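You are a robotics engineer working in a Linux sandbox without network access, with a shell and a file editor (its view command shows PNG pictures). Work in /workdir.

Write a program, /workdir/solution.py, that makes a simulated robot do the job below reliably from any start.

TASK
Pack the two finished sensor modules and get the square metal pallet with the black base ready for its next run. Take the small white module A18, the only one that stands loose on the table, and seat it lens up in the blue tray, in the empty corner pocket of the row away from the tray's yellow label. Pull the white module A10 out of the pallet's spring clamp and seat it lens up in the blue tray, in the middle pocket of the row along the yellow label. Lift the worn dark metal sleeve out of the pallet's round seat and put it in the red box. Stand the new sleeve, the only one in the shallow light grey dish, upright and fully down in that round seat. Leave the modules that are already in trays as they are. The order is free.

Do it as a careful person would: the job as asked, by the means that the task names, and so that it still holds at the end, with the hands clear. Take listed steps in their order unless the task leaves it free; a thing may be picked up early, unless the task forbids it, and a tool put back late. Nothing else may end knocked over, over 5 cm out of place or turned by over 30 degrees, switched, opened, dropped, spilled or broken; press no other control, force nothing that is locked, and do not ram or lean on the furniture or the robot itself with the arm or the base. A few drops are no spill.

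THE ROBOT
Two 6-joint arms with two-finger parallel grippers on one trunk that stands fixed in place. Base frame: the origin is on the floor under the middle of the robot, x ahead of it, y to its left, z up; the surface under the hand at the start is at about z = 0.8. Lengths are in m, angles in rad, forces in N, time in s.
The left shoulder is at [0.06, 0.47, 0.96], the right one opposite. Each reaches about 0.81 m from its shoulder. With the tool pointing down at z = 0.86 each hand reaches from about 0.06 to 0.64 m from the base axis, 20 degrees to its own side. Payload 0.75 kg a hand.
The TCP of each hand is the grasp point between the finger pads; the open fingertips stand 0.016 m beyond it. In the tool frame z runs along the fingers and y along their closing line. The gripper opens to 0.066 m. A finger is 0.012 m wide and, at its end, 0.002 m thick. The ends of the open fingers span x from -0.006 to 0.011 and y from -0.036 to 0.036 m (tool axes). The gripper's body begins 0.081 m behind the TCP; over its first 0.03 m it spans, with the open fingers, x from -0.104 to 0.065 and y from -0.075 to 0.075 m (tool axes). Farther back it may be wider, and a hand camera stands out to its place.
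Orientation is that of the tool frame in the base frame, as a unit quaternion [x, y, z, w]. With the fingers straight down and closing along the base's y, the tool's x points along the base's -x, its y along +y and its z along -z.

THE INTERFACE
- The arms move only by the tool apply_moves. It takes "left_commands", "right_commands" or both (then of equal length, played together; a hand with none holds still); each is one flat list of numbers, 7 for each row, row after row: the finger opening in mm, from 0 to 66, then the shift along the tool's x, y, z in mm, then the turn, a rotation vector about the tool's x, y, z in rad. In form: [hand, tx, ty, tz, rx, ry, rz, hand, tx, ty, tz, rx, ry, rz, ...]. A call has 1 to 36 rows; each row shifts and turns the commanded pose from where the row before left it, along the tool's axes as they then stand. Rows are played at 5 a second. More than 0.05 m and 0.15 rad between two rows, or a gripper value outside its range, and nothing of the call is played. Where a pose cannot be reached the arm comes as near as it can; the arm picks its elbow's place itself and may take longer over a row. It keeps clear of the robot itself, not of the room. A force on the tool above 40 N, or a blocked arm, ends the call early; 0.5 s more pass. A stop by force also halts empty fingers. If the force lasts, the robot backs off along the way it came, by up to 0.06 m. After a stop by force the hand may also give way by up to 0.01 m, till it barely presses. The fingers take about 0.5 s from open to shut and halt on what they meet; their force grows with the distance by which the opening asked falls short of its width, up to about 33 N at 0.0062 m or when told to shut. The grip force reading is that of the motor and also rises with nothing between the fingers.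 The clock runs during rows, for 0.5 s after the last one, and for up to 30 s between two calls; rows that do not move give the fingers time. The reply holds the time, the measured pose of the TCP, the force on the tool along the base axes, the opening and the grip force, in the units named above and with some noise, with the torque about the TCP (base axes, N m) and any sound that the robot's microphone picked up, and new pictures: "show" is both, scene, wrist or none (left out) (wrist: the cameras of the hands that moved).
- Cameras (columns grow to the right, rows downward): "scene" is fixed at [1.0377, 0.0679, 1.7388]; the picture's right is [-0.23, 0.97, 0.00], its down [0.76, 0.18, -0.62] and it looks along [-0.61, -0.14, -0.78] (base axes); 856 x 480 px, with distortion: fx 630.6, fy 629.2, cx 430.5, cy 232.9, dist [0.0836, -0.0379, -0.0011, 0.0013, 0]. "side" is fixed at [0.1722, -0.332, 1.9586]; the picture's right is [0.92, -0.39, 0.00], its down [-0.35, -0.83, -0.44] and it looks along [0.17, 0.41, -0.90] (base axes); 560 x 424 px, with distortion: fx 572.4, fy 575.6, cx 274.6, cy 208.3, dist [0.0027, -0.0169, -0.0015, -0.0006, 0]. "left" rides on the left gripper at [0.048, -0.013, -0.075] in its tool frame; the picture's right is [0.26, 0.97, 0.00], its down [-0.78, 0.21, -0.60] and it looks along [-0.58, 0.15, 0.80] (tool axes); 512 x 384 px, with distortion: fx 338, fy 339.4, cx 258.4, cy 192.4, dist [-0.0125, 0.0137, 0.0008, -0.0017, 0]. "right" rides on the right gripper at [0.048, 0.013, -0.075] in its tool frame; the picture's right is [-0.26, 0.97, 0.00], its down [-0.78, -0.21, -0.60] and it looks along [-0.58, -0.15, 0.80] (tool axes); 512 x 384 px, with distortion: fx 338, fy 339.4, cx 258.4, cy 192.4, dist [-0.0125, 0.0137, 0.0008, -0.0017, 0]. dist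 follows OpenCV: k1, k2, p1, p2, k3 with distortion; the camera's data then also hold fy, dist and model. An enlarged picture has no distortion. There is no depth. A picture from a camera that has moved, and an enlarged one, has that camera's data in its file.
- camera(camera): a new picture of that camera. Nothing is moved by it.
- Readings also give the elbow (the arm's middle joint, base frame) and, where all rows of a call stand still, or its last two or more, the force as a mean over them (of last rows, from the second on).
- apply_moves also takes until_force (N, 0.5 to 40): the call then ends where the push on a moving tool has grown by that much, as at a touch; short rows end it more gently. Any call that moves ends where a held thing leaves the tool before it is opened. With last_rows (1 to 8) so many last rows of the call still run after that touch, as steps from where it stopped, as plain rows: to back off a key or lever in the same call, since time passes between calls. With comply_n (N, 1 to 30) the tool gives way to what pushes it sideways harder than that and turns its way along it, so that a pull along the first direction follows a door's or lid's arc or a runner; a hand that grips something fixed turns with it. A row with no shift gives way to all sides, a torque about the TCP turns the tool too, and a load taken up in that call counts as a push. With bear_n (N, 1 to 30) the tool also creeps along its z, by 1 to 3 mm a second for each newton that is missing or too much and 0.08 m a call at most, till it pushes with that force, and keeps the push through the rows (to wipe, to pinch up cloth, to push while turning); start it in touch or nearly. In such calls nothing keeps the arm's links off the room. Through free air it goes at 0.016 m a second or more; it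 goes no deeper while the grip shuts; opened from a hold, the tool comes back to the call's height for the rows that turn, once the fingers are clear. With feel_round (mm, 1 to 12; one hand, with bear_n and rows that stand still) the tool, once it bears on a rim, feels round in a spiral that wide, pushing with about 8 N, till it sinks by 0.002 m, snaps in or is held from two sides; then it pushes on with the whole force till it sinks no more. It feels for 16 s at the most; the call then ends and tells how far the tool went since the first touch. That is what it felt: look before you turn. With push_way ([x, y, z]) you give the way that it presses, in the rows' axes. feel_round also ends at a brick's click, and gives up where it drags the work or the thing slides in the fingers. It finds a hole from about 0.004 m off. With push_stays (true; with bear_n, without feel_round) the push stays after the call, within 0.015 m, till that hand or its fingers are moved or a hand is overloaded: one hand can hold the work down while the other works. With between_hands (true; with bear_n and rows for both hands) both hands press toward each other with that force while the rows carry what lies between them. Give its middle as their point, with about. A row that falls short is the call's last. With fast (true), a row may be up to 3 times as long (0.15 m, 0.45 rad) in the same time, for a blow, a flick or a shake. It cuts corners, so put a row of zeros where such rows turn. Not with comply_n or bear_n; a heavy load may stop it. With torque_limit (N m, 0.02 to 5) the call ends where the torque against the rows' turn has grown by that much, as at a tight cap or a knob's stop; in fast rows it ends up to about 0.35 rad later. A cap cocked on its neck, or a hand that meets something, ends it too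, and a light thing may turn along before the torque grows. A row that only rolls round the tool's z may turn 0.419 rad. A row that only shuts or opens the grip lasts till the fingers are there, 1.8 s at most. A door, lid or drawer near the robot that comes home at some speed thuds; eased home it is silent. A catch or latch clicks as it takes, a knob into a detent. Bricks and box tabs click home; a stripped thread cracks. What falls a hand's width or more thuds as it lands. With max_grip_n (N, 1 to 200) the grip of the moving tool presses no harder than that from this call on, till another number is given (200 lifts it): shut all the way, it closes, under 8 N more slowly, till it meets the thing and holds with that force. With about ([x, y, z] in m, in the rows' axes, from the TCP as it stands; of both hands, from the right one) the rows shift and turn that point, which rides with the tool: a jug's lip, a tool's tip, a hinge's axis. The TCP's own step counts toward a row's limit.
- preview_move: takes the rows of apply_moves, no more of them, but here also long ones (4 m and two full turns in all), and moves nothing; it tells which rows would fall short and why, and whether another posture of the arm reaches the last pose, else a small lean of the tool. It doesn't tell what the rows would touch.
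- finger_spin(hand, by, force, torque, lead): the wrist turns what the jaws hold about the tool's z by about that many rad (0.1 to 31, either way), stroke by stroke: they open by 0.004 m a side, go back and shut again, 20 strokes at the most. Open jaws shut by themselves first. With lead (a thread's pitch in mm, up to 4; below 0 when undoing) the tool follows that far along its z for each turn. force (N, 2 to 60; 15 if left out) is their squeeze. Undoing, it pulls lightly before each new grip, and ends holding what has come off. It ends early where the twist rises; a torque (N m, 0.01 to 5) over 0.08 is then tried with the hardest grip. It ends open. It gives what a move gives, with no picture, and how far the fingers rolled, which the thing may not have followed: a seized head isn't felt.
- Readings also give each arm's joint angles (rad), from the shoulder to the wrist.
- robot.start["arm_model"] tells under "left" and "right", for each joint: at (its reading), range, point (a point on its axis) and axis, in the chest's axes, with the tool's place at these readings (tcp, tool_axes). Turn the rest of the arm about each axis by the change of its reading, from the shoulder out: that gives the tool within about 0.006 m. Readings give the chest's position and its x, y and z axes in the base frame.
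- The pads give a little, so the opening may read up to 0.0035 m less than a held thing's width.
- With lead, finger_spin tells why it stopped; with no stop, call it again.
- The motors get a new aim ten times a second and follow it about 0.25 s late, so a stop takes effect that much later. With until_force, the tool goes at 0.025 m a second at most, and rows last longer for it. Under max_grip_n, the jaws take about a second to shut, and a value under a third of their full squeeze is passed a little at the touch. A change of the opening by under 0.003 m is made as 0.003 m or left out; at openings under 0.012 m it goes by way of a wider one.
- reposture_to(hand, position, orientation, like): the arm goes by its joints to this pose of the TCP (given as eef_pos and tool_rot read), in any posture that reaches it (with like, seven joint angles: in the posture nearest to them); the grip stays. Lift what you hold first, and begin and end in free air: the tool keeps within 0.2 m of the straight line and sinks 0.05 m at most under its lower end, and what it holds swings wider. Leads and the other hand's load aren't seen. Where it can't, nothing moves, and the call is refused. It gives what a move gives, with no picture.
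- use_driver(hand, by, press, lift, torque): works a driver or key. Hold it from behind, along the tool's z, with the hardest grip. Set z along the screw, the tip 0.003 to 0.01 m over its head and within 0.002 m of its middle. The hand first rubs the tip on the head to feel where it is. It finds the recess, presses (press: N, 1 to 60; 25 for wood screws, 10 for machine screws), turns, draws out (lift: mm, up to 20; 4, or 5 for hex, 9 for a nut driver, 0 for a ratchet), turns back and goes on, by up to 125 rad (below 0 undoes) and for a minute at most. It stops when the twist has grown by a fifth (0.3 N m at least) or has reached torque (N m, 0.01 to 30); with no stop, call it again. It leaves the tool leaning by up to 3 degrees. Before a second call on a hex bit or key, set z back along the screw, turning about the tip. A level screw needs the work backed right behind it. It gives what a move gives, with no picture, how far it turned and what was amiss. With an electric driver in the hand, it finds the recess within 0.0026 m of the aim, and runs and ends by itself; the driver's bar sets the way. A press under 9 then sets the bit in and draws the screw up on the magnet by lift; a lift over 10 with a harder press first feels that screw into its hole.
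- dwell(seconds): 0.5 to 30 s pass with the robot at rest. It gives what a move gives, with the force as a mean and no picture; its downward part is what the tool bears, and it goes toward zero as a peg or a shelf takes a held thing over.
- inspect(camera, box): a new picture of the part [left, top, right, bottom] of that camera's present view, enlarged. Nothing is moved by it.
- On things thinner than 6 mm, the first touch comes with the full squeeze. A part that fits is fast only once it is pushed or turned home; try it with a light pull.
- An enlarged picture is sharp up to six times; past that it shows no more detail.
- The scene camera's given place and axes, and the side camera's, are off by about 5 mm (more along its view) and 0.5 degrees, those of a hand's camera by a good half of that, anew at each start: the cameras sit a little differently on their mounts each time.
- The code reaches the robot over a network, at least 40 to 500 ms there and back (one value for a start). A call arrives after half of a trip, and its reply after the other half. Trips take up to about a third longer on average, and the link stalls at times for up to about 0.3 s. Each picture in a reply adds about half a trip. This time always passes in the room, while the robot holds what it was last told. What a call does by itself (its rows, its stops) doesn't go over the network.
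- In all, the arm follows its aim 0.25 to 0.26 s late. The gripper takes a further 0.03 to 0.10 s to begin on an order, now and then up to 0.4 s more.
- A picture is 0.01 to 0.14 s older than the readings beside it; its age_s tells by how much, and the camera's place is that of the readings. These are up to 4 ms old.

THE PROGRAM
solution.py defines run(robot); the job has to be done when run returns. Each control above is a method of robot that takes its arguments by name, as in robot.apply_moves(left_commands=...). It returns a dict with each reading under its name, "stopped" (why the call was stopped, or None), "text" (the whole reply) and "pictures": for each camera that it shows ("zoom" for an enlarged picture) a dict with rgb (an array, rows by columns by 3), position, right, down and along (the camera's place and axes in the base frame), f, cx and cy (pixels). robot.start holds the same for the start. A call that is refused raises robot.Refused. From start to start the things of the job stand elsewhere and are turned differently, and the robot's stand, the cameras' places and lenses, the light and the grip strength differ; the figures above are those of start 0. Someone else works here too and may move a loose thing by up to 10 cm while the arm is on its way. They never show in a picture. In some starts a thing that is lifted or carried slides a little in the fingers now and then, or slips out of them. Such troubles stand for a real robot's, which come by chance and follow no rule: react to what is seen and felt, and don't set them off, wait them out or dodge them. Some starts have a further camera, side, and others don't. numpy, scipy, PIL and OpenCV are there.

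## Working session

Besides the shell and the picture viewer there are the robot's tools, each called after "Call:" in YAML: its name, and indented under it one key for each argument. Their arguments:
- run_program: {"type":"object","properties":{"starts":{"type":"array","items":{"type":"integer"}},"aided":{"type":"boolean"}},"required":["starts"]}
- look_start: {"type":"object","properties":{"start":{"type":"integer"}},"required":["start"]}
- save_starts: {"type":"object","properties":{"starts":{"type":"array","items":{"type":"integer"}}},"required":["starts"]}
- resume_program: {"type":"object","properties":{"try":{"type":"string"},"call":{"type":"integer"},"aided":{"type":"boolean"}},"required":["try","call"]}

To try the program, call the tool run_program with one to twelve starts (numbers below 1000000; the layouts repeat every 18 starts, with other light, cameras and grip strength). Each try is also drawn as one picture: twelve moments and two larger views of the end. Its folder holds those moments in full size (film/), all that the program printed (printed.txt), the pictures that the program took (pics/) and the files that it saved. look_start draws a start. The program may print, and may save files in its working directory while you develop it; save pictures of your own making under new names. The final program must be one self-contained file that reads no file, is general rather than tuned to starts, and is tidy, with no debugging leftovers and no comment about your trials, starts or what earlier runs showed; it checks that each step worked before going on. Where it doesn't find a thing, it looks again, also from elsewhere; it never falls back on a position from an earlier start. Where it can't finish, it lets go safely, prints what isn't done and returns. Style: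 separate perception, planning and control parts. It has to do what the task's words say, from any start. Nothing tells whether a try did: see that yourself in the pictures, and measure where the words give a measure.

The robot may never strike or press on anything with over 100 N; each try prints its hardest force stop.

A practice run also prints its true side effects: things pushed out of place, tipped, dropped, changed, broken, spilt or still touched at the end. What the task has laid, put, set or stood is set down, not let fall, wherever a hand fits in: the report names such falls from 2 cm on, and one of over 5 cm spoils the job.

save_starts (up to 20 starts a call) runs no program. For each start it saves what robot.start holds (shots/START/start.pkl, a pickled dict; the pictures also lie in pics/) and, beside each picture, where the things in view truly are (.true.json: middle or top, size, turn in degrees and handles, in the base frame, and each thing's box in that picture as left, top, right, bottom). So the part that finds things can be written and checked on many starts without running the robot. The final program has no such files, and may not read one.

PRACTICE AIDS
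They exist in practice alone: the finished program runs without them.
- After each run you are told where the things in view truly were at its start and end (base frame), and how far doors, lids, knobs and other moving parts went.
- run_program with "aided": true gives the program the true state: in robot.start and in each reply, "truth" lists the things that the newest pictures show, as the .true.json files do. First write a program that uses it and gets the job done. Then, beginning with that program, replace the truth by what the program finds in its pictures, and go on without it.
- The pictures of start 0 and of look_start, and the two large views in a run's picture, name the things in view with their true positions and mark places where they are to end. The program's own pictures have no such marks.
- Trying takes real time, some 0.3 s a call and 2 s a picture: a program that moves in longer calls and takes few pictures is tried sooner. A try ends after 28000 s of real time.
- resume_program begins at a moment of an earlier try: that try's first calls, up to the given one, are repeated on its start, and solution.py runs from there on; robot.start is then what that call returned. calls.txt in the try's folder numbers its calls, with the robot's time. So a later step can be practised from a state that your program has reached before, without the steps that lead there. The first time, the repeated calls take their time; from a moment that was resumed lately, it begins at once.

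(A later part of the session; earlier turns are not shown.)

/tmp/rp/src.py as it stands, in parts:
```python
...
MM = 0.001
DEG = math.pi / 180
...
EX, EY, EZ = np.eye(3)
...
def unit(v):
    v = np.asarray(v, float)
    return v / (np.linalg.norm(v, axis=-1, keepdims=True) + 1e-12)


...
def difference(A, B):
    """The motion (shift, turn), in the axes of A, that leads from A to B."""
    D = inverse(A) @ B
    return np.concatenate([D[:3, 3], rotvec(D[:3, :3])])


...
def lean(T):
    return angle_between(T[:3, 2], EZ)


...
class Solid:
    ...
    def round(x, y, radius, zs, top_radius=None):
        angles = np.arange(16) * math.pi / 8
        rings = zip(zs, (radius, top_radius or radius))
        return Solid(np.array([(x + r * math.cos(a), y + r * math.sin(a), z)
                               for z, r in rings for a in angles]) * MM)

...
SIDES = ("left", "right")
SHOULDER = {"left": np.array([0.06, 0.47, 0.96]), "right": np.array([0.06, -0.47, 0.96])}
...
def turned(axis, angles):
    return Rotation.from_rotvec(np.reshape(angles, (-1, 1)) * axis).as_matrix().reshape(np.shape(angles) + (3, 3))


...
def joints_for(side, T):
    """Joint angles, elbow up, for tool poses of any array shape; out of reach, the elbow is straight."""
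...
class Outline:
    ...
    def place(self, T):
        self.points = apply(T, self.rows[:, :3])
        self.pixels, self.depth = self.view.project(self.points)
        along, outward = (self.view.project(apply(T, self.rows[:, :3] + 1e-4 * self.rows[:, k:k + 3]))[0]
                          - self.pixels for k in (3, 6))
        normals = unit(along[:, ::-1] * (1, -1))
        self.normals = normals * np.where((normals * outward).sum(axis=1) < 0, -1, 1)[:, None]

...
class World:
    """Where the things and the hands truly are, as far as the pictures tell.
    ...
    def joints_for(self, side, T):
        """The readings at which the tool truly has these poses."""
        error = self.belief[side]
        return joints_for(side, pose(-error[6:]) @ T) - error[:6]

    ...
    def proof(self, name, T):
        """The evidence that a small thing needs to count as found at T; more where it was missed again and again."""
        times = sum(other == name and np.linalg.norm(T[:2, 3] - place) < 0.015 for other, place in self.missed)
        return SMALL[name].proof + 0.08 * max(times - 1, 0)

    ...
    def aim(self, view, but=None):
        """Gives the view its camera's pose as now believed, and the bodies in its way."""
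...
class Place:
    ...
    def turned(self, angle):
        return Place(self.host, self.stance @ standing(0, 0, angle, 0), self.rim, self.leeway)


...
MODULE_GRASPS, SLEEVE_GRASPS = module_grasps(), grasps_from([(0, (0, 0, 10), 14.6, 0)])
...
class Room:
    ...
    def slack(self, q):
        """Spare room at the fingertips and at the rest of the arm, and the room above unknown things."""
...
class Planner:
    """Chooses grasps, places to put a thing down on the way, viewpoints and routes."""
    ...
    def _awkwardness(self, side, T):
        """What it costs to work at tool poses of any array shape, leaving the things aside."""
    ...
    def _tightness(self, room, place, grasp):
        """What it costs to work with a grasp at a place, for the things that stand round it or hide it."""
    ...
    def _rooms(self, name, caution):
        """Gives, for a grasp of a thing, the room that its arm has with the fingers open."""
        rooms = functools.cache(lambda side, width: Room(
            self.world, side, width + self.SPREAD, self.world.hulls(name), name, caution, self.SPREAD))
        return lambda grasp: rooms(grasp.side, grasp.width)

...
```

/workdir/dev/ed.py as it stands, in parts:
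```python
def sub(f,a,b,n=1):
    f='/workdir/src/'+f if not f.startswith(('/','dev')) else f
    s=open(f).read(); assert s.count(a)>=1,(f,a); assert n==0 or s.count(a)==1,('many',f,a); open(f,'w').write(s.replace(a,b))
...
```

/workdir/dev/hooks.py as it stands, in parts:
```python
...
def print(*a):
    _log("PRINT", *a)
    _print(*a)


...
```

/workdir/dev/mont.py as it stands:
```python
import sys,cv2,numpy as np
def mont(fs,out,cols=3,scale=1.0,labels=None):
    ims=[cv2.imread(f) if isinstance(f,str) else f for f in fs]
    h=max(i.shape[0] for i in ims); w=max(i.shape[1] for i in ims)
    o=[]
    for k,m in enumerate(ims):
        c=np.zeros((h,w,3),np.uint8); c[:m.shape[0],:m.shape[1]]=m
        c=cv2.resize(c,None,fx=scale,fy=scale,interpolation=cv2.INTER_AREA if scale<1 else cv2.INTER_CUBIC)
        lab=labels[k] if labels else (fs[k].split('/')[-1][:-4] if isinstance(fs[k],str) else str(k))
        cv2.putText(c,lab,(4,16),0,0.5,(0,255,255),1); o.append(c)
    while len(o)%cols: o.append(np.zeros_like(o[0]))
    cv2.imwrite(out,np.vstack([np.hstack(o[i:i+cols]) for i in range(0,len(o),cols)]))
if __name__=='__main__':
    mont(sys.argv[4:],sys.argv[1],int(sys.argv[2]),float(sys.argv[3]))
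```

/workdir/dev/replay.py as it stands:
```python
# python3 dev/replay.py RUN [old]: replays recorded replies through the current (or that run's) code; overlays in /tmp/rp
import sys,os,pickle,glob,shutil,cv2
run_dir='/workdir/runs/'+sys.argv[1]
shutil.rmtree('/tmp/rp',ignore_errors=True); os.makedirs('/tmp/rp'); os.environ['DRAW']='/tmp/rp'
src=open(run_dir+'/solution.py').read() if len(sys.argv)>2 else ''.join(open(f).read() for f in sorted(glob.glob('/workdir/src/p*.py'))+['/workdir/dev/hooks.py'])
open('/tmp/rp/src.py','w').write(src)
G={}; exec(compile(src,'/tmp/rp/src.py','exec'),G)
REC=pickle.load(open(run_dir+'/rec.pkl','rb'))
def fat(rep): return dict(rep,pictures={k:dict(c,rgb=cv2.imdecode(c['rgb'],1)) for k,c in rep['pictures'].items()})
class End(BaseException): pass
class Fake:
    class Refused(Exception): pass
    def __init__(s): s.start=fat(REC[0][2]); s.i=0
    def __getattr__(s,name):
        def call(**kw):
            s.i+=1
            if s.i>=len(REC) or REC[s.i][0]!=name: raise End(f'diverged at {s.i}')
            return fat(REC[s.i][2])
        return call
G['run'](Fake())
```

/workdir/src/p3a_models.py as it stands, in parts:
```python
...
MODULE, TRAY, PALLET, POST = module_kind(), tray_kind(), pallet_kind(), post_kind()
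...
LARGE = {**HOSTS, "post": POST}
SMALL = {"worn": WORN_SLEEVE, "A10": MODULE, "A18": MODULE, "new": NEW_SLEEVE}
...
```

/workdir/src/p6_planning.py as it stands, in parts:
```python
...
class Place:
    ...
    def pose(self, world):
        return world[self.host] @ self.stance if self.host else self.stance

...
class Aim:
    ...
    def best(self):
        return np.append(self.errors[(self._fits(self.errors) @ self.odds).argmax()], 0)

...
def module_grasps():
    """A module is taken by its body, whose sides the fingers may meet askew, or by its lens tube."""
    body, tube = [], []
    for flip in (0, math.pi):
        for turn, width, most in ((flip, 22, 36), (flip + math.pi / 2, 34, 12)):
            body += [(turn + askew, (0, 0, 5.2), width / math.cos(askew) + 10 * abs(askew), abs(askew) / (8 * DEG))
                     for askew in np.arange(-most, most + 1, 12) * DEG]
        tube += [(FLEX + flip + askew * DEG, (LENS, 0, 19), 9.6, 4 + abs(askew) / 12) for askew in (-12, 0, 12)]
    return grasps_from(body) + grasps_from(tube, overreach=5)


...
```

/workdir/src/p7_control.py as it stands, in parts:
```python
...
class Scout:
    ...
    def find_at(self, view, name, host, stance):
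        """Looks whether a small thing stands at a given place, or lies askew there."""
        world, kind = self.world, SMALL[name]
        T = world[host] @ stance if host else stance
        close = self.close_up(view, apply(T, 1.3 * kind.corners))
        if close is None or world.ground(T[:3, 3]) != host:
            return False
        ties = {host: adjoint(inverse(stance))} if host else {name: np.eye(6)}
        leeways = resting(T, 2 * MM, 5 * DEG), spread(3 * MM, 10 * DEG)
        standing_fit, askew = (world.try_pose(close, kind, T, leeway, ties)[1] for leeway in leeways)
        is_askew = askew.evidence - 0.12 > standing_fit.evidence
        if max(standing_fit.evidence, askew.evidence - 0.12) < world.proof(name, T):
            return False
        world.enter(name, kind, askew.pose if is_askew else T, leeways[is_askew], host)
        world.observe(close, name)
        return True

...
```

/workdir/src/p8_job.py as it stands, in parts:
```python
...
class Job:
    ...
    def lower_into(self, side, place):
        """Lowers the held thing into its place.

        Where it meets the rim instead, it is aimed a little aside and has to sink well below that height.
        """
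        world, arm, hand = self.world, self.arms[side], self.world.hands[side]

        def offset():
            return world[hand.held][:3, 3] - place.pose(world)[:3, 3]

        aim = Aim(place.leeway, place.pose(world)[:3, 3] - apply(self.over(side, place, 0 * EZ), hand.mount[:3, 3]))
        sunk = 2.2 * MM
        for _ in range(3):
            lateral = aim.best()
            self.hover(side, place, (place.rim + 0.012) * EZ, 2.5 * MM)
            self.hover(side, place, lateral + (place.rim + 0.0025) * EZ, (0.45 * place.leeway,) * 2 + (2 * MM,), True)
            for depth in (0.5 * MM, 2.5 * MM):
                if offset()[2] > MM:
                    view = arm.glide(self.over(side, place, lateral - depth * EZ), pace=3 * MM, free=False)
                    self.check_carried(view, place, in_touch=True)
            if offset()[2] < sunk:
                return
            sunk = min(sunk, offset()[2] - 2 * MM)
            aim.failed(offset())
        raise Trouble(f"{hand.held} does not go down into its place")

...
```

```bash
cd /workdir/dev && cat > pl6.py <<'E'
from lib import *
def load(run,n):
    rec=pickle.load(open(f'/workdir/runs/{run}/rec.pkl','rb'))
    st=dict(rec[0][2],pictures={k:dict(c,rgb=cv2.imdecode(c['rgb'],1)) for k,c in rec[0][2]['pictures'].items()})
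    w=World(st); vals,hands,kinds,hosts,cl=pickle.load(open(f'/workdir/runs/{run}/plan{n:03d}.pkl','rb'))
    w.belief.values.update(vals); w.hosts=hosts; w.clutter.__dict__.update(cl)
    w.kinds={k:{**LARGE,**SMALL}.get(k,MODULE) for k in kinds}
    for s,h in hands.items(): H=w.hands[s]; H.joints,H.opening,H.mount,H.held,H.hold=h
    return w,Planner(w)
if __name__=='__main__':
  for n in (96,137):
    w,P=load('029_start161',n); T=w['new']
    print(n,T[:3,3],lean(T)/DEG,w.hosts['new'],w['dish'][:3,3],w.belief['left'])
    rooms=P._rooms('new',0.3)
    full=[g.turned(t*DEG) for g in SLEEVE_GRASPS for t in range(0,360,15)]
    for side in SIDES:
        own=[g for g in full if g.side==side]; c=P._awkwardness(side,T@np.array([g.pose for g in own]))
        print(side,np.isfinite(c).sum(),[(round(c[i],1),round(P._tightness(rooms(own[i]),T,own[i]),1)) for i in np.argsort(c)[:12] if np.isfinite(c[i])])
        if np.isfinite(c).any():
            g=own[np.argmin(c)]; print(rooms(g).slack(w.joints_for(side,T@g.pose)))
E
python3 pl6.py | sed 's/np.float64//g'
```

```text
96 [0.631 0.066 0.792] 1.6022453357955404 dish [0.643 0.079 0.799] [-0.005  0.026 -0.028  0.026 -0.003 -0.027 -0.003 -0.006  0.005]
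left 59 [((2.4), inf), ((2.6), inf), ((2.8), inf), ((2.8), inf), ((2.8), inf), ((2.8), inf), ((2.9), inf), ((3.1), inf), ((3.1), inf), ((3.2), inf), ((3.2), inf), ((3.4), inf)]
((-0.0017056733492839978), (-0.025292263509582105), (1.0))
right 0 []
137 [0.621 0.057 0.804] 0.3715296559073064 dish [0.639 0.083 0.798] [ 0.006  0.045  0.011  0.016 -0.053 -0.002  0.006 -0.005 -0.   ]
left 72 [((2.3), inf), ((2.4), (0.0)), ((2.5), (0.0)), ((2.6), inf), ((2.6), 0.0), ((2.7), inf), ((2.8), (0.0)), ((2.8), inf), ((2.9), inf), ((2.9), inf), ((2.9), (0.0)), ((2.9), (0.0))]
((0.0034058467839970423), (-0.014479238433848985), (1.0))
right 0 []
```

```bash
cd /workdir && timeout 500 python3 dev/replay.py 029_start161 old >/dev/null; ls /tmp/rp | grep -E "^(096|098|119)"; grep -E "^\[(96|98|119)\]" /tmp/rp/log.txt | cut -c1-150; python3 - <<'E'
import cv2,numpy as np
ims=[cv2.resize(cv2.imread(f'/tmp/rp/{n}_new.jpg'),None,fx=0.4,fy=0.4,interpolation=cv2.INTER_AREA) for n in('096','098')]
cv2.imwrite('/workdir/v/a.png',np.hstack(ims))
E
```

```text
096_new.jpg
098_new.jpg
[96]   obs sc new sc 0.78 n 122 sh 1.00 sd 3.1 chi 0 inn [-0.4 -1.1  0.8 -0.3  0.2  0. ] 
[96] PLAN new none
[96] PRINT new cannot be taken where it seems to be
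[98]   obs sc new sc 0.78 n 122 sh 1.00 sd 2.2 chi 0 inn [-0.1  0.2  0.2 -0.   0.  -0. ] 
[98] PLAN new none
[98] PRINT new cannot be taken where it seems to be
[119]   search scene r7 [('0.79', 626, 53), ('0.29', 623, 41), ('0.26', 627, 58)]
```

View /workdir/v/a.png

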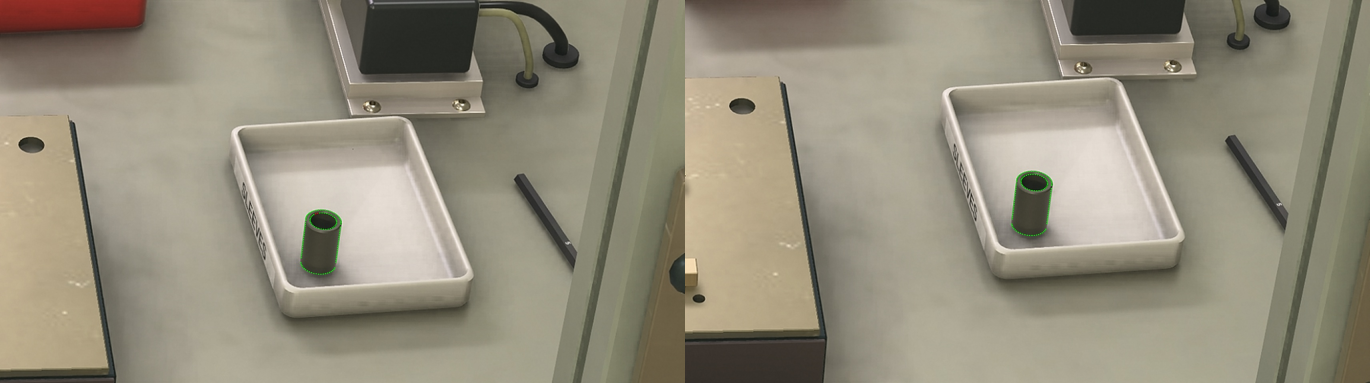

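```bash
cd /workdir && python3 - <<'E'
import sys; sys.path.insert(0,'/workdir/dev')
from ed import *
sub('p7_control.py','''        is_askew = askew.evidence - 0.12 > standing_fit.evidence
        if max(standing_fit.evidence, askew.evidence - 0.12) < world.proof(name, T):
            return False
''','''        is_askew = askew.evidence - 0.12 > standing_fit.evidence
        if max(standing_fit.evidence, askew.evidence - 0.12) < world.proof(name, T):
            return False
        if is_askew and np.linalg.norm(difference(T, askew.pose)[:3]) > 8 * MM:
            return False
''')
sub('p8_job.py','''        sunk = 2.2 * MM
        for _ in range(3):
            lateral = aim.best()''','''        sunk, inward = 2.2 * MM, unit((SHOULDER[side] - place.pose(world)[:3, 3]) * (1, 1, 0))
        for lead in (0.4 * MM, 1.1 * MM, 1.1 * MM):
            lateral = aim.best() + lead * inward''')
sub('p8_job.py','lateral - depth * EZ), pace=3 * MM','lateral - depth * EZ), pace=1.2 * MM')
sub('p8_job.py','''        Where it meets the rim instead, it is aimed a little aside and has to sink well below that height.
''','''        It is led in from the shoulder's side, since the soft arm drifts outward on its way down. Where it
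        meets the rim instead, it is aimed a little aside and has to sink well below that height.
''')
sub('p6_planning.py','''        for turn, width, most in ((flip, 22, 36), (flip + math.pi / 2, 34, 12)):
            body += [(turn + askew, (0, 0, 5.2),''','''        for turn, low, width, most in ((flip, 5.2, 22, 36), (flip + math.pi / 2, 5.8, 34, 12)):
            body += [(turn + askew, (0, 0, low),''')
E
./build.sh dev
```

```text
(no output)
```

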